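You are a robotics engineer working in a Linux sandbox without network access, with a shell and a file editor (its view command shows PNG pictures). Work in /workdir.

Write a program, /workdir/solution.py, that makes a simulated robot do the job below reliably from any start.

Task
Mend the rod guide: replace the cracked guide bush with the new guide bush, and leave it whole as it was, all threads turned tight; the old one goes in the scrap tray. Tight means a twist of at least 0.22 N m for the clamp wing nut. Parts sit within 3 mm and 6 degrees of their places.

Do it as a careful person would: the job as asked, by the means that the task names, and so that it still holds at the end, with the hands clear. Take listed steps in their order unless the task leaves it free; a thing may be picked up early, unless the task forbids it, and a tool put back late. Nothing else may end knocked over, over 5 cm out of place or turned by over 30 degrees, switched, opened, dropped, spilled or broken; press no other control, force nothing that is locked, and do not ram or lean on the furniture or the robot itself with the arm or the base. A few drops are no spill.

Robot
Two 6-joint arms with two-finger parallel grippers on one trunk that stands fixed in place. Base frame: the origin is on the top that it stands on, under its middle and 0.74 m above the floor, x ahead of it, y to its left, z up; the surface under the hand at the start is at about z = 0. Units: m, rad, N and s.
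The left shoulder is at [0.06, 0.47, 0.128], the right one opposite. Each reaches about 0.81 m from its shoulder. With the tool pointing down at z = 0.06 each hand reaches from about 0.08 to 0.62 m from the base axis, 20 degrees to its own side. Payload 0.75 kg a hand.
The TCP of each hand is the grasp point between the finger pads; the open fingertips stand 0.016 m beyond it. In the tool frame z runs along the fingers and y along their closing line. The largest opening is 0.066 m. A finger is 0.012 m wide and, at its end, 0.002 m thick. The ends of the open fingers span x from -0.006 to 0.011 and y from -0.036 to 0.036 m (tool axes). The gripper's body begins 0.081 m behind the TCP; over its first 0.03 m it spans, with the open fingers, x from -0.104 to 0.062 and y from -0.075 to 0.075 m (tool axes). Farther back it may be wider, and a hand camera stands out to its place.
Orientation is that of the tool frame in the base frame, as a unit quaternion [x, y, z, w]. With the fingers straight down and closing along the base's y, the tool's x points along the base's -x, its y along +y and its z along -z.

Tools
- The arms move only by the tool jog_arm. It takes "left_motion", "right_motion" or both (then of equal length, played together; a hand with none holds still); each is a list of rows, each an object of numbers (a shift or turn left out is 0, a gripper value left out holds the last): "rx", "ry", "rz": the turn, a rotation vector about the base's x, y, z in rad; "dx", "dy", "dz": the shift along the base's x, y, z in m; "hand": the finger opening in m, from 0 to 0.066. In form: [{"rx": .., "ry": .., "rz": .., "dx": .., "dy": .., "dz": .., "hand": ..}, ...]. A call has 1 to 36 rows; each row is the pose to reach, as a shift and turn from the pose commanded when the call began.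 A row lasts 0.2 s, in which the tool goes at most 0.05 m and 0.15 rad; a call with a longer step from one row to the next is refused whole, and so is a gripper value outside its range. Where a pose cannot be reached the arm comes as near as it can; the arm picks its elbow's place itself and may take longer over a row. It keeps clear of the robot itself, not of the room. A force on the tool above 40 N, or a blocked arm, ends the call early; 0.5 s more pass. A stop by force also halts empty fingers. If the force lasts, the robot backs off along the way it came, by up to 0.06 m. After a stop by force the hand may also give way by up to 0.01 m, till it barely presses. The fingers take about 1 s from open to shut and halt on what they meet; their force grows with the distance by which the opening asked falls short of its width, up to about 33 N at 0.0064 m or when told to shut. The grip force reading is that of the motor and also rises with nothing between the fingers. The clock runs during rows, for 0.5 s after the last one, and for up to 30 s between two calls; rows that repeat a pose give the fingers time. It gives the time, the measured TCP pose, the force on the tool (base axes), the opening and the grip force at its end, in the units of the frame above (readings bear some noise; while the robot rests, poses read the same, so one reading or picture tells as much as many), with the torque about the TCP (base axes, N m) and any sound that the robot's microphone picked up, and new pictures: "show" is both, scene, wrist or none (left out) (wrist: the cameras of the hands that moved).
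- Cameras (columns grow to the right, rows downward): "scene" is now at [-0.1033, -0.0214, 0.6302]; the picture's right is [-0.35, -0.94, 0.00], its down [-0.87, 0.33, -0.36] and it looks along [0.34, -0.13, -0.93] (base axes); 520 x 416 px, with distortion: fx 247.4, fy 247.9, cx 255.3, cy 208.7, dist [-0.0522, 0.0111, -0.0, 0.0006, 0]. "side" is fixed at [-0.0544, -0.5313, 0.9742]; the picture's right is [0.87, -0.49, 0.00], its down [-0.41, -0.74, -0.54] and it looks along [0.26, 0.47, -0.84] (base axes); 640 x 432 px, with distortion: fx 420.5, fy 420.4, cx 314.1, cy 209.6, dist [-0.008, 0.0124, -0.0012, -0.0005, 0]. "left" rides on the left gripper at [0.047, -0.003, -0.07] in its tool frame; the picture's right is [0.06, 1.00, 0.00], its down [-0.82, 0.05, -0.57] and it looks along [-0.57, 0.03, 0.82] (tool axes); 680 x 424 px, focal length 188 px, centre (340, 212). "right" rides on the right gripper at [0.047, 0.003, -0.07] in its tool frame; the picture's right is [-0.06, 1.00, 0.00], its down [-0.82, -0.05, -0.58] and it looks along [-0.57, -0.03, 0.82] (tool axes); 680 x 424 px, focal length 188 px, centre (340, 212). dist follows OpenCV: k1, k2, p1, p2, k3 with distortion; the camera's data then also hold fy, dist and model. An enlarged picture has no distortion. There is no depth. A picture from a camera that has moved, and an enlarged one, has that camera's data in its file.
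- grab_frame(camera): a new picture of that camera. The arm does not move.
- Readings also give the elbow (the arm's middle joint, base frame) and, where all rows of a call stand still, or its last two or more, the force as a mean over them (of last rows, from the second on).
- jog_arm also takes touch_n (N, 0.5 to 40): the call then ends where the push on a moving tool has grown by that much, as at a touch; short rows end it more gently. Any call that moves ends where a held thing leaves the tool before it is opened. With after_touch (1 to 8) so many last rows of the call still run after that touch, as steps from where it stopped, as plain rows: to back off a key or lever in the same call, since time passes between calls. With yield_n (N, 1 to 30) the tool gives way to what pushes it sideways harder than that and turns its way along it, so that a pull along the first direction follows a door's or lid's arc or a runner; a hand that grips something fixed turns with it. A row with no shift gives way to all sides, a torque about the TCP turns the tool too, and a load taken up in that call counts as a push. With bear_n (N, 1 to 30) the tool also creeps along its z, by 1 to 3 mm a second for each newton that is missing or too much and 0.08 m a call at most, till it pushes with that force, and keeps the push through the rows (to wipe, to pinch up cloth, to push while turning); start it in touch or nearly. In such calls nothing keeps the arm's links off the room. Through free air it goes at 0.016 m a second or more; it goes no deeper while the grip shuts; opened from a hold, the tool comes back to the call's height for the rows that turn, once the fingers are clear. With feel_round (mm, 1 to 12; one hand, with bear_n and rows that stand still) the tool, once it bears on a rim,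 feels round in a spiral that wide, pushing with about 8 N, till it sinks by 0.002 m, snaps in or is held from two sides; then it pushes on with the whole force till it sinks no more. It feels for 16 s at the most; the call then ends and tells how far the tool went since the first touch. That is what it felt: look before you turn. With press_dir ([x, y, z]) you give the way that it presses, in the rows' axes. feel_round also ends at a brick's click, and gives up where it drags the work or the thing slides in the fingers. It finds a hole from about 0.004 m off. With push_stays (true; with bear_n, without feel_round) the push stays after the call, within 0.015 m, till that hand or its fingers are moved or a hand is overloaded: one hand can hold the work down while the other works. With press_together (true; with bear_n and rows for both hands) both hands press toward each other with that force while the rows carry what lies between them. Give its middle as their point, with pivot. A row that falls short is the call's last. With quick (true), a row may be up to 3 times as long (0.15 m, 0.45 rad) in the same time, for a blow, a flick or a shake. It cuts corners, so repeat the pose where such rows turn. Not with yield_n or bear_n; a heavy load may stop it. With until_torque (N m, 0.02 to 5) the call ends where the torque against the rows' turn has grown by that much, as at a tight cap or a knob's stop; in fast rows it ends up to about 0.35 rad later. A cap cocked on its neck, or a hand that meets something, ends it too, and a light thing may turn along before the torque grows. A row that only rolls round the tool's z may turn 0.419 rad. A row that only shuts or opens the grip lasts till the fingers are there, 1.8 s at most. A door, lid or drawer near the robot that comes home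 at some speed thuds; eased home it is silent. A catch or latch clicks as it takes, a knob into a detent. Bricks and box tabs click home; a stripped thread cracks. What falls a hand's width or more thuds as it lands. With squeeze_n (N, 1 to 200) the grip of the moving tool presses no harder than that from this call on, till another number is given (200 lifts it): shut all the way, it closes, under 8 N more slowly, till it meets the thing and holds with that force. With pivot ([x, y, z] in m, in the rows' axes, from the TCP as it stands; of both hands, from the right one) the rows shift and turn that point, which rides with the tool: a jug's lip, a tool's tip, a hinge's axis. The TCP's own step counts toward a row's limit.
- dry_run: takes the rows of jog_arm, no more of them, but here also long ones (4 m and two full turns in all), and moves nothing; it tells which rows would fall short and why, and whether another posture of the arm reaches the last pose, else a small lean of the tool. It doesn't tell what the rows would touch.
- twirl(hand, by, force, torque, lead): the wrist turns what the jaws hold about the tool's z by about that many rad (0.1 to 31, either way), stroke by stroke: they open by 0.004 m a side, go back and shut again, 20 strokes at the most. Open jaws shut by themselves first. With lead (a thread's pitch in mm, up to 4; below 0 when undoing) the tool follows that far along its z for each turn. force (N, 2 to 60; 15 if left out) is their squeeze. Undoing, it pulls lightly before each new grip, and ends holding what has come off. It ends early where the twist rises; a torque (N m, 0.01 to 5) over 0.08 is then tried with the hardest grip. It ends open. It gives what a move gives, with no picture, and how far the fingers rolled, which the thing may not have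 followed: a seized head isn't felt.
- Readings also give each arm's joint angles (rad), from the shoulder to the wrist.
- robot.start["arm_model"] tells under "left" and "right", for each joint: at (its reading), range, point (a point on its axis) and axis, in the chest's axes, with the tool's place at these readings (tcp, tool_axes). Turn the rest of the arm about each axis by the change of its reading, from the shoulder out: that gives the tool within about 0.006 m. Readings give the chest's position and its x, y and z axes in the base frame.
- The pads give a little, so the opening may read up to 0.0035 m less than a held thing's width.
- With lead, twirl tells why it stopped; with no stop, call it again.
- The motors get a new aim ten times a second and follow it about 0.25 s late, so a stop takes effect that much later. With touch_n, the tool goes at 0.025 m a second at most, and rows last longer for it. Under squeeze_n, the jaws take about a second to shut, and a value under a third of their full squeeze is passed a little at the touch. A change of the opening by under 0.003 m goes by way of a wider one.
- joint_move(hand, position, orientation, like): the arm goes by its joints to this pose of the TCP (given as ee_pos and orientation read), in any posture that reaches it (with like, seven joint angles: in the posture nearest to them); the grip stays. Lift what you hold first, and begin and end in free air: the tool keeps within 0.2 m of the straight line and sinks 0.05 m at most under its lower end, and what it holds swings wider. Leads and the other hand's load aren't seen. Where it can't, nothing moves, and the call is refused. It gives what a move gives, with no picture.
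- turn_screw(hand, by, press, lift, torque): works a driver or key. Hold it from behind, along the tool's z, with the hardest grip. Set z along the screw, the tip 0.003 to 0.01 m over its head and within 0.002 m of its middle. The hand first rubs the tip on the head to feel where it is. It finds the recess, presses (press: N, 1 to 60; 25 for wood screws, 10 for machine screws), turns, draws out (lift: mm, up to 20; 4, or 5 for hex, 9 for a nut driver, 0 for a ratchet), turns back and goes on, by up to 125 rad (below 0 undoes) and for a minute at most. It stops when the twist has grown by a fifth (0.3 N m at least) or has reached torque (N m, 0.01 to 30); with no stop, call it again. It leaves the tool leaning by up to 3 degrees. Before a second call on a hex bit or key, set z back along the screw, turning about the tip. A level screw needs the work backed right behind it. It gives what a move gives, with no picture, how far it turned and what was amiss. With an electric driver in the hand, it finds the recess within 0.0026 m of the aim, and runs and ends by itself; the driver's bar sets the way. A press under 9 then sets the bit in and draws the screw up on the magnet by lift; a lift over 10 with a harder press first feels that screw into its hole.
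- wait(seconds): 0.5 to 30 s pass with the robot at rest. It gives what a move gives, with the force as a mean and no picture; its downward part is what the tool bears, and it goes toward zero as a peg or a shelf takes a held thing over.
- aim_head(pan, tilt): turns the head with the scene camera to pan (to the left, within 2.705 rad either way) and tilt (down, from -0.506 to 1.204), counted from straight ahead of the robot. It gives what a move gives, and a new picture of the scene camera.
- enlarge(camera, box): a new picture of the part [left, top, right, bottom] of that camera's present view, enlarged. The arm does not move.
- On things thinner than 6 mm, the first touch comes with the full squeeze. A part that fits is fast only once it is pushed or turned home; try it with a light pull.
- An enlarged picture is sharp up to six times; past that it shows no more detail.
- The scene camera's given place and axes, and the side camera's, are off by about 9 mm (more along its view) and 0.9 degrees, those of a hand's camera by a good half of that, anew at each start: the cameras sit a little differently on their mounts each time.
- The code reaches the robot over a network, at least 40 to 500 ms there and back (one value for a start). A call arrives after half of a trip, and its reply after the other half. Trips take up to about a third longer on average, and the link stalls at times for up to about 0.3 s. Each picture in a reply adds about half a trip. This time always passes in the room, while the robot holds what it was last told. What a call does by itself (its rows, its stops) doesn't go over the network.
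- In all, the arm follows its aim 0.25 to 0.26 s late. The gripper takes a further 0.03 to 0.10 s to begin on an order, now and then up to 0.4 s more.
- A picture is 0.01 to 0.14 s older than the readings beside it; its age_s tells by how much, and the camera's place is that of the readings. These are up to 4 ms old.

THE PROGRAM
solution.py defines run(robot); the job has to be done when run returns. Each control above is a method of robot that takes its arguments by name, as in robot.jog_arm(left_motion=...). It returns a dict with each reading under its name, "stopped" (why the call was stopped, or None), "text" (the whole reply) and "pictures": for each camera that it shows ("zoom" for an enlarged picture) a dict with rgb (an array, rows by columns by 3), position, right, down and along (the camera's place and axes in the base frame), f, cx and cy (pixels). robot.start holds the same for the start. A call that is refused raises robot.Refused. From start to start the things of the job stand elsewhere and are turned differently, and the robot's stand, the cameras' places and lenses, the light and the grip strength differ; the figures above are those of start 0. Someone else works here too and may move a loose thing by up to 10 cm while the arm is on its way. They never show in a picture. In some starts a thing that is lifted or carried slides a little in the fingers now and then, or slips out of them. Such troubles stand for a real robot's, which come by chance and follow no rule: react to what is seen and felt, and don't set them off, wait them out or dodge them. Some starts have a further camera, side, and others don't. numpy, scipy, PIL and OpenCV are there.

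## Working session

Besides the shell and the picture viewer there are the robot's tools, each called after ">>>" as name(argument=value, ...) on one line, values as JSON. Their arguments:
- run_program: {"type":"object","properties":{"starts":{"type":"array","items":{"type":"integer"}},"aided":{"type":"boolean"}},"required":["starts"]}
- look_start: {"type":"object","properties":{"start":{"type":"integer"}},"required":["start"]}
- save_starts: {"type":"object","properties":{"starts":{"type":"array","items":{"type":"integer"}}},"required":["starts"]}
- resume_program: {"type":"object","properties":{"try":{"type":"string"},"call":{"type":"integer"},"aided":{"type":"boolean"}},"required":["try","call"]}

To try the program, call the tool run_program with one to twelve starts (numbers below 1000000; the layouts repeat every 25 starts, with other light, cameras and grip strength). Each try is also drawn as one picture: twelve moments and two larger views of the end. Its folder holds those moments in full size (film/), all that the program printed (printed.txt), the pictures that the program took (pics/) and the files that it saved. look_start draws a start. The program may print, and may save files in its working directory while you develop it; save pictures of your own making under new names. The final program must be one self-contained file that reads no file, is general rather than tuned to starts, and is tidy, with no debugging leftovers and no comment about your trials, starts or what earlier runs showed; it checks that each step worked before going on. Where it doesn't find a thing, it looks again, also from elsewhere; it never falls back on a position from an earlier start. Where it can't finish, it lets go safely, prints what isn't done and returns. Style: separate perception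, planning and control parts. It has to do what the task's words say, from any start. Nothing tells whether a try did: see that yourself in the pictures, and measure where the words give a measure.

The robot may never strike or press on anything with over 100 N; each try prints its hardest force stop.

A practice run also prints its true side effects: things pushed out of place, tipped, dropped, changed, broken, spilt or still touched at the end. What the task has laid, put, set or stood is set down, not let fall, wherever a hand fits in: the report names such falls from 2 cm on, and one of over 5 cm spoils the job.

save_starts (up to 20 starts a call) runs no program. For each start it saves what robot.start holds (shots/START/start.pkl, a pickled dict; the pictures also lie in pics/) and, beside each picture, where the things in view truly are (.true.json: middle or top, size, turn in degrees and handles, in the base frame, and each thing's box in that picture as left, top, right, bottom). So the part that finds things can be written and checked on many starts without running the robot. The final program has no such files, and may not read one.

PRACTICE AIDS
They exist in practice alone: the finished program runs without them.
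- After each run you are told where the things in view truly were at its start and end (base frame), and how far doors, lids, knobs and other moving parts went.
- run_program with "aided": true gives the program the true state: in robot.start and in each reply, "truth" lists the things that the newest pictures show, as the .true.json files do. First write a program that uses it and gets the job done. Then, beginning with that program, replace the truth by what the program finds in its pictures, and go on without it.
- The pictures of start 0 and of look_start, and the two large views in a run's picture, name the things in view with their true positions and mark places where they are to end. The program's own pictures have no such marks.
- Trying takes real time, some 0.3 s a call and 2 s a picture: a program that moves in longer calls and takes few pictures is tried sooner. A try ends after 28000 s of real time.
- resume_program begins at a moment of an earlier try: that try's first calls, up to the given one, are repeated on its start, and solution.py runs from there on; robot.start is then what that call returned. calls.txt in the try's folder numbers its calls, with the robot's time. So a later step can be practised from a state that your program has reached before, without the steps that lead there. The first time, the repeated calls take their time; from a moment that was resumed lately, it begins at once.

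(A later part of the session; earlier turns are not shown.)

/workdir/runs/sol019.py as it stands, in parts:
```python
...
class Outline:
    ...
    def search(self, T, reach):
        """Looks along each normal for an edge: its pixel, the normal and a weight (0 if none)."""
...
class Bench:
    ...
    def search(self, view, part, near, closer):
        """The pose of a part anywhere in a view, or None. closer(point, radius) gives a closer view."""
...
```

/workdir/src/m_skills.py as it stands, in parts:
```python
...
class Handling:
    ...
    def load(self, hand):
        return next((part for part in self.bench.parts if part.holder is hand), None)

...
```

```bash
cd /workdir && cat src/m_skills.py; cat dev1.py dev_common.py build.py ed.py ds.py
```

```text
# ----------------------------------------------------------------------------
# Control: handling parts
# ----------------------------------------------------------------------------

class Handling:
    """Finding, picking up, carrying and placing, each checked by sight or feel."""

    CLEAR = 0.10
    HOVER = 0.035

    def __init__(self, link):
        self.left, self.right, self.head = Hand(link, "left"), Hand(link, "right"), Head(link)
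        self.bench, self.room = Bench(), None

    def load(self, hand):
        return next((part for part in self.bench.parts if part.holder is hand), None)

    def lowest(self, hand, T):
        """The height of the fingers' ends or of their load, with the tool at this pose."""
        load = self.load(hand)
        points = np.vstack([Z * FINGER_END, *([apply(load.T, load.kind.points)] if load else [])])
        return apply(T, points)[:, 2].min()

    def travel(self, hand, goal, **options):
        """Up, across and down to a pose, with the fingers and their load above everything on the table."""
        here, stops = hand.pose, []
        if norm((goal - here)[:2, 3]) > 0.012 or norm(turn_vector(goal @ inv(here))) > 0.2:
            start, end = (raised(T, max(self.CLEAR - self.lowest(hand, T), 0)) for T in (here, goal))
            stops = [start] * (norm(start - here) > 3 * MM) + detour(start, end) + [end] * (norm(end - goal) > 3 * MM)
        return hand.go(*stops, goal, **options)

    def park(self, hand):
        inward = -np.sign(hand.chain.shoulder[1])
        goal = from_above(hand.chain.shoulder * (1, 1, 0) + (0.14, inward * 0.14, 0.19), heading((-1, -inward)))
        if norm(difference(hand.pose, goal)) > 0.03:
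            self.travel(hand, goal)

    def use(self, hand):
        """Makes room for this hand, and lets it find its bearings."""
        self.park(self.left if hand is self.right else self.right)
        if hand.bearings.seen_at is None:
            self.take_bearings(hand)

    def spot(self, part):
        """A part's pose as the head's camera finds it, from one side or another; None if it does not."""
        self.park(self.left)
        self.park(self.right)
        for pan in self.head.pans:
            view = self.head.view(pan)
            T = self.bench.search(view, part, part.middle if part.holder else mm(200, 0, 0), self.head.closer)
            if T is not None:
                return T

    def survey(self, part):
        T = self.spot(part)
        if T is None:
            raise Trouble(f"the {part.name} is not to be seen", part)
        self.bench.found(part, T)
        if part is self.bench.guide:
            self.room = Room(self.head.lens, self.bench)

    def likely_spots(self, part):
        """Where a lost part was last known, where the head sees it, and round the guide, which hides things."""
        yield part.middle
        T = self.spot(part)
        if T is not None:
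            yield apply(T, part.kind.middle)
        for x, y in ((-90, -80), (-90, 80), (70, 80), (70, -80)):
            yield apply(self.bench.guide.pose, mm(x, y, 0))

    def locate(self, part):
        """Finds a lost part with the hands' cameras."""
        for spot in self.likely_spots(part):
            hand = self.left if spot[1] > 0.08 else self.right
            self.use(hand)
            reply = self.travel(hand, self.room.viewpoint(hand, spot), opening=FULL_OPENING, show="wrist")
            T = self.bench.search(self.look(hand, reply, False), part, spot, hand.closer)
            if T is not None:
                return self.bench.found(part, T)
        raise Trouble(f"the {part.name} is not to be found", part)

    def look(self, hand, reply=None, insist=True):
        """Takes the hand's bearings from the guide. insist: the guide has to be in sight from here."""
        view = hand.view(reply)
        if not self.bench.sight(hand, view, insist) and insist:
            raise Trouble("the rod guide is not where it was", self.bench.guide)
        return view

    def take_bearings(self, hand):
        """Looks at the guide from well above it, twice over if this hand never has."""
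        for height in (0.17, 0.13)[:1 + (hand.bearings.seen_at is None)]:
            middle = self.bench.guide.pose[:3, 3]
            back = (hand.chain.shoulder - middle) * (1, 1, 0)
            tip = middle + unit(back) * max(0.06, norm(back) - 0.5) + Z * height
            goal = from_above(tip, heading(back) + (0.17 - height) * 10)
            view = self.look(hand, self.travel(hand, goal, show="wrist"))
        return view

    def examine(self, hand, part, spread):
        margin = 3 * spread[0] + 0.2 * part.kind.radius
        return self.bench.measure(hand.closer(part.middle, part.kind.radius + margin), part, spread)

    def find(self, hand, part, spread):
        if not self.examine(hand, part, spread):
            raise Trouble(f"the {part.name} is not where it was", part)

    def seize(self, hand, part, places):
        """Goes to a part, looks at it twice on the way down, and grips it."""
        built_in = part.holder is self.bench.guide
        spread = spread_of(1.5, 1, 1.5, 1.5) if built_in else spread_of(5, 6, 5, 5)
        for _ in range(4):
            grasp = self.room.best_grasp(hand, part, places)
            if grasp is None:
                raise Trouble(f"the {part.name} is out of the {hand.side} arm's reach")
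            planned = part.pose @ grasp.T
            reply = self.travel(hand, planned @ pose(-Z * self.HOVER), opening=grasp.opening, show="wrist")
            self.look(hand, reply, built_in)
            self.find(hand, part, spread)
            change = difference(planned, part.pose @ grasp.T)
            if norm(change[:3]) < 6 * MM and norm(change[3:]) < 10 * DEG:
                break
        else:
            raise Trouble(f"the {part.name} does not keep its place", part)
        goal = part.pose @ grasp.T
        if built_in or grasp.proper and not self.bench.over_guide(part.middle, 0.02):
            hand.go(goal, speed=0.012)
        elif hand.feed(goal, goal[:3, 2], 0.0) > 5 * MM:
            raise Trouble(f"the fingers do not get down to the {part.name}", part)
        self.look(hand, insist=built_in)
        self.find(hand, part, spread / 2)
        hand.settle(part.pose @ grasp.T, within=1 * MM)
        hand.grip(0.0)
        note("seize", part.name, grasp.proper, ft(hand))
        if abs(hand.opening + 1 * MM - grasp.width) > 2.5 * MM:
            raise Trouble(f"the {part.name} was not gripped", part)
        part.put(hand)
        part.grasp = grasp

    def draw_out(self, hand, part):
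        """Lifts the held part straight off its seat."""
        rest, height = hand.pose, 0.011
        if self.bench.over_guide(part.middle, 0.0):
            free_from = STUD_TOP + 0.008 if part.kind in (CLAMP, NUT) else ROD_HEIGHT + 0.005
            height = max(height, free_from - self.lowest(hand, rest))
        if hand.feed(raised(rest, height), Z, 0.0) > 7 * MM:
            hand.go(rest, speed=0.006, free=False)
            hand.grip(part.grasp.opening)
            part.put(Table)
            raise Trouble(f"the {part.name} does not come off", part)
        self.check_hold(hand, part)

    def check_hold(self, hand, part):
        """Measures how the part sits in the fingers."""
        if hand.opening < part.grasp.width - 4.5 * MM:
            raise Trouble(f"the {part.name} slipped out of the fingers", part)
        if not self.examine(hand, part, spread_of(2, 2.5, 5, 4)):
            self.examine(hand, part, spread_of(4, 5, 14, 10))
        note("held", part.name, mmdeg(difference(inv(part.grasp.T), part.T)), round(hand.opening * 1e3, 1))

    def fetch(self, part, places=(), anyhow=False):
        """Gets a part into a hand that can take it to one of these poses. Returns that hand.

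        On the way it may have to be found again, handed on by way of the table, or, unless it may be held
        anyhow, turned up.
        """
        hands = [hand for hand in (self.right, self.left) if not places or self.room.serves(hand, part, places)]
        if not hands:
            raise Trouble(f"the seat of the {part.name} is out of reach")
        for _ in range(8):
            if part.lost:
                self.locate(part)
            hand = part.holder
            if hand not in (self.left, self.right):
                takers = [hand for hand in (self.right, self.left) if self.room.best_grasp(hand, part, ())]
                hand = max(takers, key=lambda hand: hand in hands, default=self.right)
                self.use(hand)
                self.seize(hand, part, places if hand in hands and not anyhow else ())
                self.draw_out(hand, part)
            if hand in hands and (anyhow or part.grasp.proper):
                return hand
            self.put_aside(hand, part, hands[0])
        raise Trouble(f"the {part.name} does not come to lie so that it can be taken")

    def let_go(self, hand, part, holder, insist):
        """Opens, draws back, and measures how the part has come to rest."""
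        hand.grip(part.grasp.opening)
        part.put(holder)
        self.look(hand, hand.go(raised(hand.pose, self.HOVER), speed=0.012, show="wrist"), insist)
        self.find(hand, part, spread_of(2, 2, 3, 3))

    def tip_over(self, hand, part):
        """With the part standing on an edge, loosens the grip and draws it over that edge with the upper finger."""
        hand.grip(hand.opening + 6 * MM)
        here = hand.pose
        back = -unit(here[:3, 2] * (1, 1, 0))
        hand.go(*[pose(back * a + Z * b) @ here for a, b in mm((12, 2), (30, 8), (45, 35))], speed=0.004, free=False)
        part.put(Table, here @ part.T)
        part.lost = True

    def lower(self, hand, part, place):
        """Lowers the held part until it rests on a level surface, at this pose."""
        self.look(hand, self.travel(hand, raised(place, 0.014) @ inv(part.T), show="wrist"), False)
        self.check_hold(hand, part)
        if hand.feed(place @ inv(part.T), -Z, 0.018) > 8 * MM:
            raise Trouble(f"something is in the way of the {part.name}")

    def put_aside(self, hand, part, taker):
        """Sets the held part down on the bare table, within the reach of the hand that takes it next."""
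        self.lower(hand, part, self.room.free_place(part, apply(self.bench.guide.pose, SADDLE), [hand, taker]))
        if part.grasp.lean:
            self.tip_over(hand, part)
        else:
            self.let_go(hand, part, Table, False)

    def insert(self, hand, part, places, mouth):
        """Lowers the held part to one of these poses in the guide's frame; it enters at the height mouth above it."""
        guide = self.bench.guide
        place = places[self.room.easiest(hand, [[guide.pose @ P @ inv(part.T)] for P in places])]

        def tool(height):
            return raised(guide.pose @ place, height) @ inv(part.T)
        self.look(hand, self.travel(hand, tool(mouth + 0.016), show="wrist"))
        for _ in range(4):
            self.check_hold(hand, part)
            self.look(hand, hand.go(tool(mouth + 4 * MM), speed=0.012, show="wrist"))
            self.check_hold(hand, part)
            hand.settle(tool(mouth + 4 * MM), part.T[:3, 3])
            if hand.feed(tool(0), -Z, 6 * MM) < 4 * MM:
                break
            self.look(hand, hand.go(tool(mouth + 0.01), speed=0.006, free=False, show="wrist"))
        else:
            self.put_aside(hand, part, hand)
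            raise Trouble(f"the {part.name} does not go in")
        self.let_go(hand, part, guide, True)
        note("inserted", part.name, mmdeg(difference(place, part.T)))


class Threading(Handling):
    """Turning the wing nuts by half turns of the wrist, with the fingers on the hub between the wings."""

    PITCH = 1.25 * MM
    THREAD = 7.7 * MM
    PASSING = 0.054
    TIGHT = 0.62

    def over_stud(self, hand, stud, height, roll):
        """The tool's pose on a stud's axis, with the fingers' ends at this height and the wrist at this roll."""
        tip = apply(self.bench.guide.pose, stud + Z * height)
        T = from_above(tip, heading(hand.chain.shoulder - tip))
        q = hand.joints_for(T)
        if q is None:
            raise Trouble(f"a wing nut is out of the {hand.side} arm's reach")
        return T @ pose(rotation=turn(Z * (roll - q[5])))

    def wing_roll(self, hand, nut, stud, low):
        """The wrist's roll within half a turn above low at which the fingers pass beside the wings."""
        T = self.over_stud(hand, stud, CLAMP_TOP, 0.0)
        return low + (heading((inv(T) @ nut.pose)[:3, 0]) - low) % np.pi

    def on_hub(self, hand, nut, stud, low=None):
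        """The tool's pose for gripping the hub: with the wrist's roll above low, or else near its present one."""
        low = hand.arm.joints[5] - np.pi / 2 if low is None else low
        return self.over_stud(hand, stud, nut.T[2, 3] + NUT_FINGER_HEIGHT, self.wing_roll(hand, nut, stud, low))

    def gauge(self, hand, nut, stud, reply):
        """Measures the height and turn of a nut on its stud."""
        self.look(hand, reply)
        if not self.examine(hand, nut, spread_of(0.7, 1.5, 1.5, 20)):
            raise Trouble("a wing nut is not to be seen on its stud", nut)
        note("nut at", mmdeg(difference(pose(stud), nut.T)))
        nut.T = flat_pose(*stud[:2], nut.T[2, 3], heading(nut.T[:3, 0]))

    def reach_nut(self, hand, nut, stud, low):
        self.use(hand)
        above = raised(self.on_hub(hand, nut, stud, low), 0.028)
        self.gauge(hand, nut, stud, self.travel(hand, above, opening=self.PASSING, show="wrist"))
        goal = self.on_hub(hand, nut, stud)
        self.look(hand, hand.go(raised(goal, 0.028), goal, speed=0.012, show="wrist"))
        hand.settle(self.on_hub(hand, nut, stud), within=1 * MM)

    def regrip(self, hand, nut, stud, low, look):
        reply = hand.roll(self.wing_roll(hand, nut, stud, low), self.PASSING, show="wrist" if look else "none")
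        if look:
            self.gauge(hand, nut, stud, reply)
            hand.settle(self.on_hub(hand, nut, stud), within=1.2 * MM)

    def turn_nut(self, hand, nut, roll, shut=True):
        """Grips the hub and rolls the wrist to this reading."""
        before = hand.arm.joints[5]
        hand.roll(roll, 0.0 if shut else None)
        turned = before - hand.arm.joints[5]
        nut.T = raised(nut.T, turned * self.PITCH / (2 * np.pi)) @ pose(rotation=turn(Z * turned))
        note("turn", round(turned, 2), ft(hand))
        if abs(hand.opening - 2 * HUB_RADIUS) > 3.5 * MM:
            raise Trouble("a wing nut was not gripped", nut)

    def unscrew(self, hand, nut, stud):
        """Undoes a nut and lifts it off its stud."""
        low, _ = self.room.stroke_range(hand, nut.middle)
        self.reach_nut(hand, nut, stud, low + 0.2)
        for stroke in range(22):
            self.turn_nut(hand, nut, low)
            if nut.T[2, 3] > CLAMP_TOP + self.THREAD + 0.6 * MM:
                rest = hand.pose
                if hand.feed(raised(rest, 0.011), Z, 0.0) < 7 * MM:
                    nut.put(hand, hand.pose @ inv(rest) @ nut.pose)
                    nut.grasp = min(GRASPS[NUT], key=lambda grasp: norm(turn_vector(nut.T @ grasp.T)) + (not grasp.proper))
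                    return self.draw_out(hand, nut)
                hand.go(rest, free=False)
            self.regrip(hand, nut, stud, low + 0.2, stroke % 3 == 0 and nut.T[2, 3] < CLAMP_TOP + self.THREAD)
        raise Trouble("a wing nut does not come off")

    def tighten(self, hand, nut, high):
        """Turns on in small steps while the twist is watched. Tells if the nut got tight within the stroke."""
        hand.grip(0.0)
        twist = 0.0
        while hand.arm.joints[5] < high - 0.02:
            step = float(np.clip((self.TIGHT - twist) / 2.2, 0.04, 0.22))
            self.turn_nut(hand, nut, hand.arm.aim[5] + step, shut=False)
            twist = abs(hand.arm.reading("torque")[2])
            if twist >= self.TIGHT:
                return True
        return False

    def screw_down(self, hand, nut, stud):
        """Runs a nut down its stud and turns it tight."""
        low, high = self.room.stroke_range(hand, nut.middle)
        self.reach_nut(hand, nut, stud, low - 0.2)
        for stroke in range(26):
            near_seat = nut.T[2, 3] < CLAMP_TOP + 1.2 * MM
            if not near_seat:
                self.turn_nut(hand, nut, high)
            elif self.tighten(hand, nut, high):
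                break
            self.regrip(hand, nut, stud, low - 0.2, stroke % 3 == 2 or nut.T[2, 3] < CLAMP_TOP + 1.9 * MM)
        else:
            raise Trouble("a wing nut does not get tight")
        hand.roll(hand.arm.joints[5] - 0.3)
        hand.grip(self.PASSING)
        self.gauge(hand, nut, stud, hand.go(raised(hand.pose, 0.03), show="wrist"))
        if abs(nut.T[2, 3] - CLAMP_TOP) > 1.5 * MM:
            raise Trouble("a wing nut is tight before it is down")
STEP=[0]; DROPS=3; LAST=99
def inject(job,robot):
    """dev only: opens the fingers part of the way along a carry, once in each step named in DROPS"""
    rng=np.random.default_rng(int(robot.start['pictures']['right']['rgb'].sum())); left=list(rng.choice([1,2,3,5,6,8,9,10],DROPS,replace=False)); note("drops in",left); travel=Handling.travel
    def dropping(s,hand,goal,**o):
        part=s.load(hand); here=hand.pose
        if part and STEP[0] in left and norm((goal-here)[:2,3])>0.04:
            left.remove(STEP[0]); t=rng.uniform(0,1)
            A,B=[raised(T,max(s.CLEAR-s.lowest(hand,T),0)) for T in(here,goal)]
            mid=pose(A[:3,3]+t*(B-A)[:3,3],turn(t*turn_vector(B@inv(A)))@A[:3,:3]@turn(rng.normal(0,.12,3)))
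            hand.go(A,mid); hand.grip(hand.opening+0.008); hand.grip(0.0); note('DROP',part.name,round(t,2),np.round(apply(inv(s.bench.guide.pose),part.middle)*1e3))
            raise Trouble('dropped on purpose')
        return travel(s,hand,goal,**o)
    Handling.travel=dropping
def run(robot):
    robot,link,job,first=begin(robot)
    if DROPS: inject(job,robot)
    try:
        for i,(name,f) in list(enumerate(job.steps()))[first:LAST]:
            note('=====',i,name,link.readings['time_s']); STEP[0]=i; job.attempt(f)
            note('truth',truthline(link,job))
            pickle.dump({**freeze(job),'next':i+1},open(f'cp_{i}.pkl','wb'))
        print('done')
    except Trouble as t: print('gave up:',i,t); note('GAVE UP',t); job.give_up()
    finally: robot.save()

import pickle, time
np.set_printoptions(linewidth=200, suppress=True)
class Rec:
    def __init__(s, robot):
        s._r=robot; s.start=robot.start; s.Refused=robot.Refused; s.log=[('start',{},robot.start)]; REC[0]=s
    def __getattr__(s, name):
        f=getattr(s._r,name)
        def call(**k):
            r=f(**k); s.log.append((name,k,{**r,'pictures':{c:{a:(b if a!='rgb' else None) for a,b in p.items()} for c,p in r.get('pictures',{}).items()}})); return r
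        return call
    def save(s):
        import zlib
        pickle.dump(s.log,open('log.pkl','wb')); pickle.dump(KEPT,open('fits.pkl','wb'))
def mmdeg(d): return np.round(np.r_[np.asarray(d)[:3]*1e3,np.asarray(d)[3:]/DEG],2)
def truth(r,name): return [t for t in r['truth'] if t['name']==name]
LOGF=open('log.txt','w')
def say(*a): print(*a,file=LOGF,flush=True)
def err(h,goal):
    T=h.pose; return mmdeg(np.r_[apply(T,Z*FINGER_END)-apply(goal,Z*FINGER_END),turn_vector(T@inv(goal))])
def ft(h): return h.arm.reading('contact_force'),h.arm.reading('torque'),h.opening,h.arm.reading('gripper_force')
PICS=True; COUNT=[0]
KEPT=[]
def keep_record(n,a,pic,keep):
    b,part,extra=keep; v=pic[0]; KN={id(globals()[k]):k for k in('BASE','TRAY','ROD','BUSH','OLD_BUSH','CLAMP','NUT')}
    state=[(p.name,KN[id(p.kind)],p.pose if p.holder and (p.holder is not b.guide or b.guide.holder) else None,p.as_built,type(p.holder).__name__,p.lost) for p in b.parts]
    KEPT.append(dict(call=n,what=a[0],camera=v.camera.copy(),blocked=zlib.compress(np.packbits(v.blocked>0).tobytes()),state=state,index=b.parts.index(part),extra=extra,
        T=pic[2].T,share=pic[2].share,count=pic[2].count,truth=REC[0].log[-1][2].get('truth')))
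def note(*a,pic=None,keep=None):
    n=len(REC[0].log)-1+BASECALL[0]
    say(n,*[str(x).replace('array','') if not isinstance(x,np.ndarray) else '['+' '.join(f'{v:g}' for v in np.round(x,2))+']' for x in a])
    if keep: keep_record(n,a,pic,keep)
    if pic and PICS:
        v,b,fit,o=pic; COUNT[0]+=1; T=inv(v.camera)@fit.T
        im=v.rgb.copy(); ol=Outline(v,b,T,[Placed(o,inv(fit.T))],3.0)
        if len(ol.points):
            for x,y in np.round(ol.at(T)[0]).astype(int): im[max(y,0):y+1,max(x,0):x+1]=(0,255,0)
        cv2.imwrite(f'f{n:03d}_{COUNT[0]}.jpg',im[...,::-1],[1,92])
REC=[None]; BASECALL=[0]
def freeze(job):
    import copy
    names={id(Table):'table',id(job.bench.guide):'guide',id(job.left):'left',id(job.right):'right',id(None):None}
    d={'parts':[{**{k:v for k,v in vars(p).items() if k not in('kind','grasp')},'holder':names[id(p.holder)]} for p in job.bench.parts]}
    for h in (job.left,job.right):
        d[h.side]=({k:v for k,v in vars(h.arm).items() if k not in('link','chain')},{k:v for k,v in vars(h.bearings).items() if k!='chain'},h.mount)
    d['room']={k:(v.astype(np.float16) if v.dtype!=bool else v) for k,v in vars(job.room).items() if k!='bench'}
    d['call']=len(REC[0].log)-1+BASECALL[0]; d['start']={k:v for k,v in START[0].items() if k not in('pictures','truth')}
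    return copy.deepcopy(d)
def thaw(d,job):
    b=job.bench; H={'table':Table,'guide':b.guide,'left':job.left,'right':job.right,None:None}
    for p,v in zip(b.parts,d['parts']): vars(p).update(v); p.holder=H[v['holder']]
    for h in (job.left,job.right):
        a,be,h.mount=d[h.side]; vars(h.arm).update(a); vars(h.bearings).update(be)
    job.room=Room.__new__(Room); job.room.bench=b; vars(job.room).update({k:(v.astype(float) if v.dtype!=bool else v) for k,v in d['room'].items()}); BASECALL[0]=d['call']
START=[None]
def begin(robot):
    robot=Rec(robot); d=pickle.loads(zlib.decompress(base64.b64decode(BLOB))) if BLOB else None
    now=robot.start
    if d:
        pics={s:robot._r.grab_frame(camera=s)['pictures'][s] for s in('left','right')}
        robot.start={**d['start'],**{k:v for k,v in now.items() if k not in('truth','arm_model')},'pictures':pics}
    START[0]=d['start'] if d else now
    link=Link(robot); job=Job(link)
    if d: thaw(d,job); BASECALL[0]+=2
    return robot,link,job,d['next'] if d else 0
def truthline(link,job):
    G=job.bench.guide.pose; tr=link.readings.get('truth',[]); g=[t for t in tr if t['name']=='rod guide']
    if g: G=flat_pose(*g[0]['centre'][:2],0,g[0]['yaw']*DEG)
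    return [(t['name'][:9],*np.round(apply(inv(G),t['centre'])*1e3).astype(int).tolist(),round(wrap(t['yaw']*DEG-heading(G[:3,0]))/DEG),t['tilt']) for t in tr if 'tilt' in t and any(w in t['name'] for w in('bush','shift','nut'))]
"""build.py            -> final solution.py;  build.py dev.py [runs/NNN_startK/cp_name.pkl] -> dev build (optionally resumed)"""
import glob,sys,re,os,base64,pickle,zlib
text=''.join(open(f).read() for f in sorted(glob.glob('/workdir/src/[a-z]_*.py')))
if len(sys.argv)>1:
    blob=open(sys.argv[2],'rb').read() if len(sys.argv)>2 else None
    if blob: print('resume at call',pickle.loads(blob)['call'])
    text+=f'\nimport base64,zlib\nBLOB={base64.b64encode(zlib.compress(blob)) if blob else None!r}\n'+open('/workdir/dev_common.py').read()+open(sys.argv[1]).read()
else: text=re.sub(r'(?m)^ *note\(.*\n','',text)
open('/workdir/solution.py','w').write(text.rstrip()+'\n')
compile(text,'solution.py','exec')
def sub(f,a,b):
    f='/workdir/src/'+[g for g in __import__('os').listdir('/workdir/src') if g.startswith(f)][0] if len(f)==1 else f
    s=open(f).read(); assert s.count(a)==1,(f,a[:80],s.count(a)); open(f,'w').write(s.replace(a,b))
def span(f,a,b,new):
    """replace from the start of a up to (not including) b; b=None: to the end"""
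    f='/workdir/src/'+[g for g in __import__('os').listdir('/workdir/src') if g.startswith(f)][0] if len(f)==1 else f
    s=open(f).read(); assert s.count(a)==1,(f,a[:80],s.count(a)); i=s.index(a); j=len(s) if b is None else s.index(b,i+1)
    open(f,'w').write(s[:i]+new+s[j:])
from lib import *
import zlib,os,functools
np.set_printoptions(linewidth=200,suppress=True,precision=2)
WORD={'NUT':'nut','CLAMP':'bush clamp','BUSH':'new guide','OLD_BUSH':'cracked','TRAY':'tray','ROD':'shift','BASE':'rod guide'}
@functools.cache
def picfiles(run):
    L=pickle.load(open(f'runs/{run}/log.pkl','rb')); files=[f for f in sorted(glob.glob(f'runs/{run}/pics/*.png')) if not os.path.basename(f).startswith('000_')]
    out={}; k=0
    for i,(n,a,r) in enumerate(L[1:],1):
        for c in r.get('pictures',{}): assert files[k].endswith(c+'.png'); out[i]=files[k]; k+=1
    return out
def records(pattern):
    out=[]
    for f in sorted(glob.glob(f'runs/{pattern}/fits.pkl')):
        run=f.split('/')[1]; F=picfiles(run)
        out+=[dict(r,run=run,file=F[r['call']],kind=r['state'][r['index']][1],id=f"{run[:3]}_{run[9:]}:{r['call']}") for r in pickle.load(open(f,'rb'))]
    return out
def restore(r):
    v=View(loadpic(r['file'])); v.camera=r['camera'].copy(); v.blocked=np.unpackbits(np.frombuffer(zlib.decompress(r['blocked']),np.uint8))[:v.blocked.size].reshape(v.blocked.shape)
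    b=Bench()
    for p,(name,kind,T,built,h,lost) in zip(b.parts,r['state']):
        p.holder,p.T,p.as_built,p.lost=(None,None,False,False) if T is None else (Table,T,built,lost)
    return v,b,b.parts[r['index']]
def trues(r):
    """true middles (in the program's frame) and tilts of things of the record's kind"""
    tr=r['truth'] or []; g=[t for t in tr if t['name']=='rod guide']; G=r['state'][0][2]
    if not g or G is None: g=[t for t in start_truth(r['run']) if t['name']=='rod guide']
    F=np.eye(4) if G is None else G@inv(flat_pose(*g[0]['centre'][:2],0,g[0]['yaw']*DEG))
    return [(apply(F,t['centre']),t['tilt']) for t in tr if WORD[r['kind']] in t['name'] and 'tilt' in t]
@functools.cache
def start_truth(run): return pickle.load(open(f'runs/{run}/log.pkl','rb'))[0][2]['truth']
def overlay(v,body,T,others=Body(),col=(0,255,0),im=None):
    im=v.rgb.copy() if im is None else im; C=inv(v.camera)@T; ol=Outline(v,body,C,[Placed(others,inv(T))],3.0)
    if len(ol.points):
        for x,y in np.round(ol.at(C)[0]).astype(int): im[max(y,0):y+2,max(x,0):x+2]=col
    return im
def sheet(ims,out,cols=3,scale=.8,labels=None):
    ims=[cv2.resize(cv2.copyMakeBorder(i,0,max(0,424-i.shape[0]),0,max(0,680-i.shape[1]),0)[:424,:680],None,fx=scale,fy=scale,interpolation=cv2.INTER_AREA) for i in ims]
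    for i,l in zip(ims,labels or []): cv2.putText(i,str(l),(3,12),0,.45,(255,255,0),1)
    ims+=[ims[0]*0]*(-len(ims)%cols)
    cv2.imwrite(out,np.vstack([np.hstack(ims[i:i+cols]) for i in range(0,len(ims),cols)])[...,::-1])
```

```bash
cd /workdir && cat > tmp/probe1.py <<'E'
import numpy as np, pickle
from scipy.spatial.transform import Rotation as R
def down(yaw):
    c,s=np.cos(yaw),np.sin(yaw); return np.array([[c,s,0],[s,-c,0],[0,0,-1.]])
def run(robot):
    S=robot.start; p0=np.array(S['right_ee_pos']); R0=R.from_quat(S['right_orientation']).as_matrix()
    def row(p,M):
        return dict(zip(('dx','dy','dz','rx','ry','rz'),map(float,np.r_[np.array(p)-p0,R.from_matrix(M@R0.T).as_rotvec()])))
    M=down(-np.pi/2)
    rows=[row((.25,-.1,.12),M),row((0,0,.12),M),row((.2,-.2,.12),M),row((0,0,.12),M),row((0,-.25,.12),M),row((0,0,.12),M)]
    r=robot.dry_run(right_motion=rows); print({k:v for k,v in r.items() if k not in S})
    rows=[row((.25,-.1,.12),M)]+[row((x,-.05,.05),M) for x in np.arange(.16,0,-.01)]
    r=robot.dry_run(right_motion=rows); print({k:v for k,v in r.items() if k not in S})
    r=robot.dry_run(right_motion=rows[:2]); print({k:v for k,v in r.items() if k not in S})
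E
cp tmp/probe1.py solution.py; grep -h STOP runs/019_*/log.txt | cut -c1-330 | head -30
```

```text
201 STOP stopped in row 6 (right hand): the held thing left the tool; the commanded pose is now the measured one ['left_gripper_force: 0.1', 'right_width: 0.0', 'right_gripper_force: 23.7', 'stopped in row 6 (right hand): the held thing left the tool; the commanded pose is now the measured one']
329 STOP None ['left_gripper_force: 0.1', 'right_width: 0.0657', 'right_gripper_force: 0.1', "right hand out of reach, approached as far as the arm can: row 19 (row 19: the arm would meet the robot's body; short by 0.007 m and 0.035 rad)"]
341 STOP None ['left_gripper_force: 0.0', 'right_width: 0.0657', 'right_gripper_force: 0.0', "right hand out of reach, approached as far as the arm can: row 19 (row 19: the arm would meet the robot's body; short by 0.004 m and 0.035 rad)"]
353 STOP None ['left_gripper_force: 0.0', 'right_width: 0.0657', 'right_gripper_force: 0.1', "right hand out of reach, approached as far as the arm can: row 19 (row 19: the arm would meet the robot's body; short by 0.005 m and 0.035 rad)"]
364 STOP None ['left_gripper_force: 0.1', 'right_width: 0.0657', 'right_gripper_force: 0.1', "right hand out of reach, approached as far as the arm can: row 19 (row 19: the arm would meet the robot's body; short by 0.006 m and 0.035 rad)"]
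201 STOP None ['left_gripper_force: 32.7', "left hand out of reach, approached as far as the arm can: row 7 (row 7: the arm would meet the robot's body; short by 0.019 m and 0.087 rad)", 'right_width: 0.0499', 'right_gripper_force: 0.0']
206 STOP None ['left_gripper_force: 33.0', 'left hand out of reach, approached as far as the arm can: row 12 (row 12: the arm would meet the other arm; short by 0.022 m and 0.0 rad)', 'right_width: 0.0499', 'right_gripper_force: 0.1']
212 STOP None ['left_gripper_force: 32.6', 'left hand out of reach, approached as far as the arm can: row 12 (row 12: the arm would meet the other arm; short by 0.027 m and 0.0 rad)', 'right_width: 0.0499', 'right_gripper_force: 0.1']
218 STOP None ['left_gripper_force: 33.2', 'left hand out of reach, approached as far as the arm can: row 12 (row 12: the arm would meet the other arm; short by 0.028 m and 0.0 rad)', 'right_width: 0.0499', 'right_gripper_force: 0.0']
224 STOP None ['left_gripper_force: 32.9', 'left hand out of reach, approached as far as the arm can: row 12 (row 12: the arm would meet the other arm; short by 0.027 m and 0.0 rad)', 'right_width: 0.0499', 'right_gripper_force: 0.0']
230 STOP None ['left_gripper_force: 32.6', 'left hand out of reach, approached as far as the arm can: row 12 (row 12: the arm would meet the other arm; short by 0.027 m and 0.0 rad)', 'right_width: 0.0499', 'right_gripper_force: 0.1']
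124 STOP stopped in row 32 (right hand): the force on the tool passed its limit at 40 N (the readings are from after the stop); the commanded pose is now the measured one ['right_width: 0.033', 'right_gripper_force: 0.0', 'stops so far: 1, the hardest at 40 N', 'stopped in row 32 (right hand): the force on the tool passed its li
129 STOP stopped in row 33 (right hand): the force on the tool passed its limit at 40 N (the readings are from after the stop); the commanded pose is now the measured one ['right_width: 0.0331', 'right_gripper_force: 1.0', 'stops so far: 2, the hardest at 40 N', 'stopped in row 33 (right hand): the force on the tool passed its l
134 STOP stopped in row 34 (right hand): the force on the tool passed its limit at 40 N (the readings are from after the stop); the commanded pose is now the measured one ['right_width: 0.032', 'right_gripper_force: 0.1', 'stops so far: 3, the hardest at 40 N', 'stopped in row 34 (right hand): the force on the tool passed its li
139 STOP stopped in row 33 (right hand): the force on the tool passed its limit at 40 N (the readings are from after the stop); the commanded pose is now the measured one ['right_width: 0.0326', 'right_gripper_force: 0.5', 'stops so far: 4, the hardest at 40 N', 'stopped in row 33 (right hand): the force on the tool passed its l
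533 STOP None ['left_gripper_force: 0.1', 'right_width: 0.0284', 'right_gripper_force: 0.1', "right hand out of reach, approached as far as the arm can: row 9 (row 9: the arm would meet the robot's body; short by 0.003 m and 0.035 rad)"]
538 STOP None ['left_gripper_force: 0.1', 'right_width: 0.028', 'right_gripper_force: 0.2', "right hand out of reach, approached as far as the arm can: row 11 (row 11: the arm would meet the robot's body; short by 0.011 m and 0.087 rad)"]
543 STOP None ['left_gripper_force: 0.0', 'right_width: 0.0283', 'right_gripper_force: 0.1', "right hand out of reach, approached as far as the arm can: row 11 (row 11: the arm would meet the robot's body; short by 0.009 m and 0.087 rad)"]
548 STOP None ['left_gripper_force: 0.0', 'right_width: 0.028', 'right_gripper_force: 0.0', "right hand out of reach, approached as far as the arm can: row 11 (row 11: the arm would meet the robot's body; short by 0.009 m and 0.07 rad)"]
553 STOP None ['left_gripper_force: 0.0', 'right_width: 0.0279', 'right_gripper_force: 0.1', "right hand out of reach, approached as far as the arm can: row 11 (row 11: the arm would meet the robot's body; short by 0.01 m and 0.087 rad)"]
407 STOP None ['left_gripper_force: 0.1', 'right_width: 0.0497', 'right_gripper_force: 0.0', "right hand out of reach, approached as far as the arm can: row 13 (row 13: the arm would meet the robot's body; short by 0.007 m and 0.07 rad)"]
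412 STOP None ['left_gripper_force: 0.1', 'right_width: 0.0497', 'right_gripper_force: 0.1', "right hand out of reach, approached as far as the arm can: row 14 (row 14: the arm would meet the robot's body; short by 0.006 m and 0.052 rad)"]
417 STOP None ['left_gripper_force: 0.1', 'right_width: 0.0497', 'right_gripper_force: 0.0', "right hand out of reach, approached as far as the arm can: row 14 (row 14: the arm would meet the robot's body; short by 0.008 m and 0.052 rad)"]
422 STOP None ['left_gripper_force: 0.0', 'right_width: 0.0497', 'right_gripper_force: 0.1', "right hand out of reach, approached as far as the arm can: row 14 (row 14: the arm would meet the robot's body; short by 0.008 m and 0.052 rad)"]
427 STOP None ['left_gripper_force: 0.2', 'right_width: 0.0497', 'right_gripper_force: 0.0', "right hand out of reach, approached as far as the arm can: row 14 (row 14: the arm would meet the robot's body; short by 0.009 m and 0.052 rad)"]
356 STOP None ['left_gripper_force: 0.1', 'right_width: 0.0119', 'right_gripper_force: 31.0', "right hand out of reach, approached as far as the arm can: row 3 (row 3: the arm can't take that pose from this posture; short by 0.005 m and 0.0 rad)"]
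365 STOP None ['left_gripper_force: 0.1', 'right_width: 0.0119', 'right_gripper_force: 31.2', 'right hand out of reach, approached as far as the arm can: row 18 (row 18: joint 4 at its end (1 is at the shoulder); short by 0.002 m and 0.105 rad)']
376 STOP None ['left_gripper_force: 0.1', 'right_width: 0.0119', 'right_gripper_force: 31.3', 'right hand out of reach, approached as far as the arm can: row 20 (row 20: joint 4 at its end (1 is at the shoulder); short by 0.004 m and 0.035 rad)']
380 STOP None ['left_gripper_force: 0.0', 'right_width: 0.0119', 'right_gripper_force: 31.0', 'right hand out of reach, approached as far as the arm can: row 3 (row 3: joint 4 at its end (1 is at the shoulder); short by 0.005 m and 0.122 rad)']
```

>>> run_program(starts=[0], aided=true)

```text
start 0: the program ran to its end; ended at 0 s after 3 calls; force stops 0; side effects: none; picture: runs/020_start0/film.png
truly, at the start (base frame, m): rod guide middle [0.198, -0.034, 0.038], turned -55.0 degrees; new guide bush middle [0.216, 0.152, 0.027], turned 9.0 degrees; shift rod middle [0.208, -0.048, 0.042], turned -55.0 degrees; bush clamp middle [0.176, -0.001, 0.051], turned -55.0 degrees; clamp wing nut middle [0.141, -0.026, 0.071], turned -55.0 degrees; clamp wing nut middle [0.21, 0.023, 0.071], turned -55.0 degrees; cracked guide bush middle [0.176, -0.001, 0.042], turned -55.0 degrees; scrap tray top [0.11, -0.29, 0.004], turned -127.0 degrees; blue work t-shirt middle [0.404, 0.557, 0.048], its own corners (two of the hem, then the upper outer ends) [[0.42, 0.581, 0.071], [0.314, 0.531, 0.005], [0.39, 0.574, 0.005], [0.468, 0.439, 0.005]], the middle of its top edge [0.419, 0.511, 0.01], 13% lying open; wash basket middle [0.398, 0.55, 0.02], turned -90.0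 degrees; folded work t-shirt middle [0.387, -0.594, 0.029], turned -89.0 degrees; folded work t-shirt middle [0.404, -0.589, 0.009], turned -91.0 degrees; rod guide leaflet middle [0.492, -0.126, 0.133], turned -77.0 degrees; scrap tray middle [0.11, -0.29, 0.015], turned -127.0 degrees; first cream parts board middle [0.131, 0.247, 0.013], turned -91.0 degrees
truly, at the end (base frame, m): rod guide middle [0.198, -0.034, 0.038], turned -55.0 degrees; new guide bush middle [0.216, 0.152, 0.027], turned 9.0 degrees; shift rod middle [0.208, -0.048, 0.042], turned -55.0 degrees; bush clamp middle [0.176, -0.001, 0.051], turned -55.0 degrees; clamp wing nut middle [0.141, -0.026, 0.071], turned -55.0 degrees; clamp wing nut middle [0.21, 0.023, 0.071], turned -55.0 degrees; cracked guide bush middle [0.176, -0.001, 0.042], turned -55.0 degrees; scrap tray top [0.11, -0.29, 0.004], turned -127.0 degrees; blue work t-shirt middle [0.404, 0.557, 0.048], its own corners (two of the hem, then the upper outer ends) [[0.42, 0.581, 0.071], [0.314, 0.531, 0.005], [0.39, 0.574, 0.005], [0.468, 0.439, 0.005]], the middle of its top edge [0.419, 0.511, 0.01], 13% lying open; wash basket middle [0.398, 0.55, 0.02], turned -90.0 degrees; folded work t-shirt middle [0.387, -0.594, 0.029], turned -89.0 degrees; folded work t-shirt middle [0.404, -0.589, 0.009], turned -91.0 degrees; rod guide leaflet middle [0.492, -0.126, 0.133], turned -77.0 degrees; scrap tray middle [0.11, -0.29, 0.015], turned -127.0 degrees; first cream parts board middle [0.131, 0.247, 0.013], turned -91.0 degrees
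{'right hand would fall short': "row 2, 3, 4, 5, 6 (row 2: the arm would meet the robot's body; short by 0.064 m and 0.0 rad; no clear posture reaches the last pose from here)"}
{'right hand would fall short': "row 12, 13, 14, 15, 16, 17 (row 12: the arm would meet the robot's body; short by 0.011 m and 0.0 rad; no clear posture reaches the last pose from here; it does with the tool turned by [0.0, 0.262, 0.0] rad about the base axes)"}
{'every row is in reach': ''}
```

```bash
cd /workdir && cat > tmp/probe1.py <<'E'
import numpy as np, pickle, re
from scipy.spatial.transform import Rotation as R
def down(yaw):
    c,s=np.cos(yaw),np.sin(yaw); return np.array([[c,s,0],[s,-c,0],[0,0,-1.]])
def run(robot):
    S=robot.start; p0=np.array(S['right_ee_pos']); R0=R.from_quat(S['right_orientation']).as_matrix(); out=[]
    def row(p,M):
        return dict(zip(('dx','dy','dz','rx','ry','rz'),map(float,np.r_[np.array(p)-p0,R.from_matrix(M@R0.T).as_rotvec()])))
    def probe(th,yaw,z,hand=None):
        d=np.array([np.cos(np.radians(th)),np.sin(np.radians(th)),0]); M=down(np.radians(yaw))
        rows=[row((.25,-.25,.15),down(np.radians((yaw%360+180)/2))),row((.25,-.25,.15),M),row(d*.2+(0,0,z),M),row((0,0,z),M)]
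        if hand is not None:
            for r in rows: r['hand']=hand
        try: r=robot.dry_run(right_motion=rows); t=str({k:v for k,v in r.items() if k not in S})
        except robot.Refused as e: t=str(e)
        out.append((th,yaw,z,hand,t))
    for th,z in ((-60,.02),(-60,.14),(0,.02)):
        for yaw in range(0,360,15): probe(th,yaw,z)
    for th in (-130,-100,20,40):
        for yaw in range(0,360,60): probe(th,yaw,.08)
    for z in (0,.05,.08,.11,.2,.25): probe(-60,300,z); probe(-60,210,z)
    for yaw in (30,210,180): probe(-60,yaw,.02,0.0)
    pickle.dump(out,open('probe.pkl','wb'))
E
cp tmp/probe1.py solution.py
```

```text
(no output)
```

>>> run_program(starts=[0], aided=true)

```text
start 0: the program ran to its end; ended at 13 s after 111 calls; force stops 0; side effects: none; picture: runs/021_start0/film.png
truly, at the start (base frame, m): rod guide middle [0.198, -0.034, 0.038], turned -55.0 degrees; new guide bush middle [0.216, 0.152, 0.027], turned 9.0 degrees; shift rod middle [0.208, -0.048, 0.042], turned -55.0 degrees; bush clamp middle [0.176, -0.001, 0.051], turned -55.0 degrees; clamp wing nut middle [0.141, -0.026, 0.071], turned -55.0 degrees; clamp wing nut middle [0.21, 0.023, 0.071], turned -55.0 degrees; cracked guide bush middle [0.176, -0.001, 0.042], turned -55.0 degrees; scrap tray top [0.11, -0.29, 0.004], turned -127.0 degrees; blue work t-shirt middle [0.404, 0.557, 0.048], its own corners (two of the hem, then the upper outer ends) [[0.42, 0.581, 0.071], [0.314, 0.531, 0.005], [0.39, 0.574, 0.005], [0.468, 0.439, 0.005]], the middle of its top edge [0.419, 0.511, 0.01], 13% lying open; wash basket middle [0.398, 0.55, 0.02], turned -90.0 degrees; folded work t-shirt middle [0.387, -0.594, 0.029], turned -89.0 degrees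; folded work t-shirt middle [0.404, -0.589, 0.009], turned -91.0 degrees; rod guide leaflet middle [0.492, -0.126, 0.133], turned -77.0 degrees; scrap tray middle [0.11, -0.29, 0.015], turned -127.0 degrees; first cream parts board middle [0.131, 0.247, 0.013], turned -91.0 degrees
truly, at the end (base frame, m): rod guide middle [0.198, -0.034, 0.038], turned -55.0 degrees; new guide bush middle [0.216, 0.152, 0.027], turned 9.0 degrees; shift rod middle [0.208, -0.048, 0.042], turned -55.0 degrees; bush clamp middle [0.176, -0.001, 0.051], turned -55.0 degrees; clamp wing nut middle [0.141, -0.026, 0.071], turned -55.0 degrees; clamp wing nut middle [0.21, 0.023, 0.071], turned -55.0 degrees; cracked guide bush middle [0.176, -0.001, 0.042], turned -55.0 degrees; scrap tray top [0.11, -0.29, 0.004], turned -127.0 degrees; blue work t-shirt middle [0.404, 0.557, 0.048], its own corners (two of the hem, then the upper outer ends) [[0.42, 0.581, 0.071], [0.314, 0.531, 0.005], [0.39, 0.574, 0.005], [0.468, 0.439, 0.005]], the middle of its top edge [0.419, 0.511, 0.01], 13% lying open; wash basket middle [0.398, 0.55, 0.02], turned -90.0 degrees; folded work t-shirt middle [0.387, -0.594, 0.029], turned -89.0 degrees; folded work t-shirt middle [0.404, -0.589, 0.009], turned -91.0 degrees; rod guide leaflet middle [0.492, -0.126, 0.133], turned -77.0 degrees; scrap tray middle [0.11, -0.29, 0.015], turned -127.0 degrees; first cream parts board middle [0.131, 0.247, 0.013], turned -91.0 degrees
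```

```bash
cd /workdir; cat > tmp/pr2.py <<'E'
import pickle,re,numpy as np,collections
out=pickle.load(open('runs/021_start0/probe.pkl','rb'))
G=collections.defaultdict(list)
for th,yaw,z,hand,t in out:
    m=re.search(r"\(row (\d): (.*?); short by ([\d.]+) m and ([\d.]+)",t)
    rel=(th+180-yaw+180)%360-180
    G[(th,z,hand)].append((rel, f"{float(m[3])*1e3:.0f}"+('' if m[1]=='4' and 'body' in m[2] else '?'+m[1]+m[2][:9]) if m else t[:30]))
for k,v in G.items(): print(k,' '.join(f'{a}:{b}' for a,b in sorted(v)))
E
python3 tmp/pr2.py
```

```text
(-60, 0.02, None) -180:121 -165:106 -150:78 -135:92 -120:107 -105:106 -90:105 -75:106 -60:103 -45:96 -30:81 -15:84 0:87 15:83 30:163?4joint 6 a 45:75?3joint 6 a 60:173?3joint 6 a 75:2?2joint 6 a 90:1?2joint 6 a 105:1?2joint 6 a 120:103 135:93 150:106 165:125
(-60, 0.14, None) -180:25 -165:36 -150:52 -135:63 -120:71 -105:69 -90:65 -75:54 -60:39 -45:51 -30:53 -15:48 0:31 15:41 30:165?4joint 6 a 45:64?3joint 6 a 60:136?3joint 6 a 75:2?2joint 6 a 90:1?2joint 6 a 105:1?2joint 6 a 120:50 135:81 150:95 165:97
(0, 0.02, None) -180:116 -165:112 -150:78 -135:90 -120:104 -105:105 -90:101 -75:108 -60:105 -45:94 -30:81 -15:79 0:80 15:79 30:83 45:98 60:105 75:108 90:101 105:38?3joint 6 a 120:237?3joint 6 a 135:2?2joint 6 a 150:1?2joint 6 a 165:1?2joint 6 a
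(-130, 0.08, None) -130:108 -70:38?3joint 6 a -10:362?3joint 6 a 50:103 110:93 170:154
(-100, 0.08, None) -160:67 -100:98 -40:80 20:262?3joint 6 a 80:96 140:122
(20, 0.08, None) -160:95 -100:79 -40:59 20:53 80:77 140:287?3joint 6 a
(40, 0.08, None) -140:25?3the arm i -80:21?3the arm i -20:22?3the arm i 40:27?3the arm i 100:30?3the arm i 160:352?3joint 6 a
(-60, 0, None) -180:126 -90:113
(-60, 0.05, None) -180:117 -90:92
(-60, 0.08, None) -180:106 -90:84
(-60, 0.11, None) -180:91 -90:76
(-60, 0.2, None) -180:17 -90:39
(-60, 0.25, None) -180:8 -90:{'every row is in reach': ''}
(-60, 0.02, 0.0) -90:105 -60:103 90:1?2joint 6 a
```

View /workdir/shots/0/pics/000_side.png

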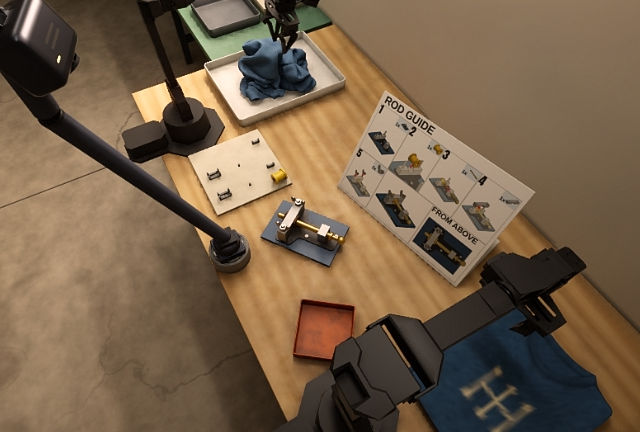

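```bash
cd /workdir && ls shots/0 shots/0/pics; cat lib.py; cat hist.py; cat tl.sh
```

```text
shots/0:
pics
start.pkl

shots/0/pics:
000_left.json
000_left.png
000_left.true.json
000_right.json
000_right.png
000_right.true.json
000_scene.json
000_scene.png
000_scene.true.json
000_side.json
000_side.png
000_side.true.json
import glob, pickle, json
exec(''.join(open(f).read() for f in sorted(glob.glob('/workdir/src/[a-y]_*.py'))))
from PIL import Image
def note(*a,**k): pass
def mmdeg(d): return np.round(np.r_[np.asarray(d)[:3]*1e3,np.asarray(d)[3:]/DEG],2)
def loadpic(path):
    d=json.load(open(path.replace('.png','.json')))
    d={k:(np.array(v) if isinstance(v,list) else v) for k,v in d.items()}
    d['rgb']=np.array(Image.open(path).convert('RGB'))
    return d
"""hist.py rundir word : calls at which the true pose of matching things changed"""
import pickle,sys,numpy as np
L=pickle.load(open(sys.argv[1]+'/log.pkl','rb')); last={}; lo,hi=(int(sys.argv[3]),int(sys.argv[4])) if len(sys.argv)>3 else (0,99999); prev=None
for i,(n,k,r) in enumerate(L):
    s=sorted((t['name'][:12],tuple(np.round(np.array(t['centre'])*1e3).astype(int).tolist()),t['yaw'],t.get('tilt')) for t in r.get('truth') or [] if sys.argv[2] in t['name'] and 'centre' in t)
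    new=[x for x in s if not any(x[0]==y[0] and np.abs(np.subtract(x[1],y[1])).max()<4 and abs((x[3] or 0)-(y[3] or 0))<15 for y in last.get('a',[]))]
    if new:
        last['a']=(last.get('a',[])+new)[-4:]
        if lo<=i<=hi: print(i,n,new)
#!/bin/bash
# tl.sh rundir from to  -> log lines by call number
grep -v -e '  arm ' -e '  fed ' $1/log.txt | awk -v a=${2:-0} -v b=${3:-99999} '$1>=a && $1<=b' | cut -c1-${W:-170}
```

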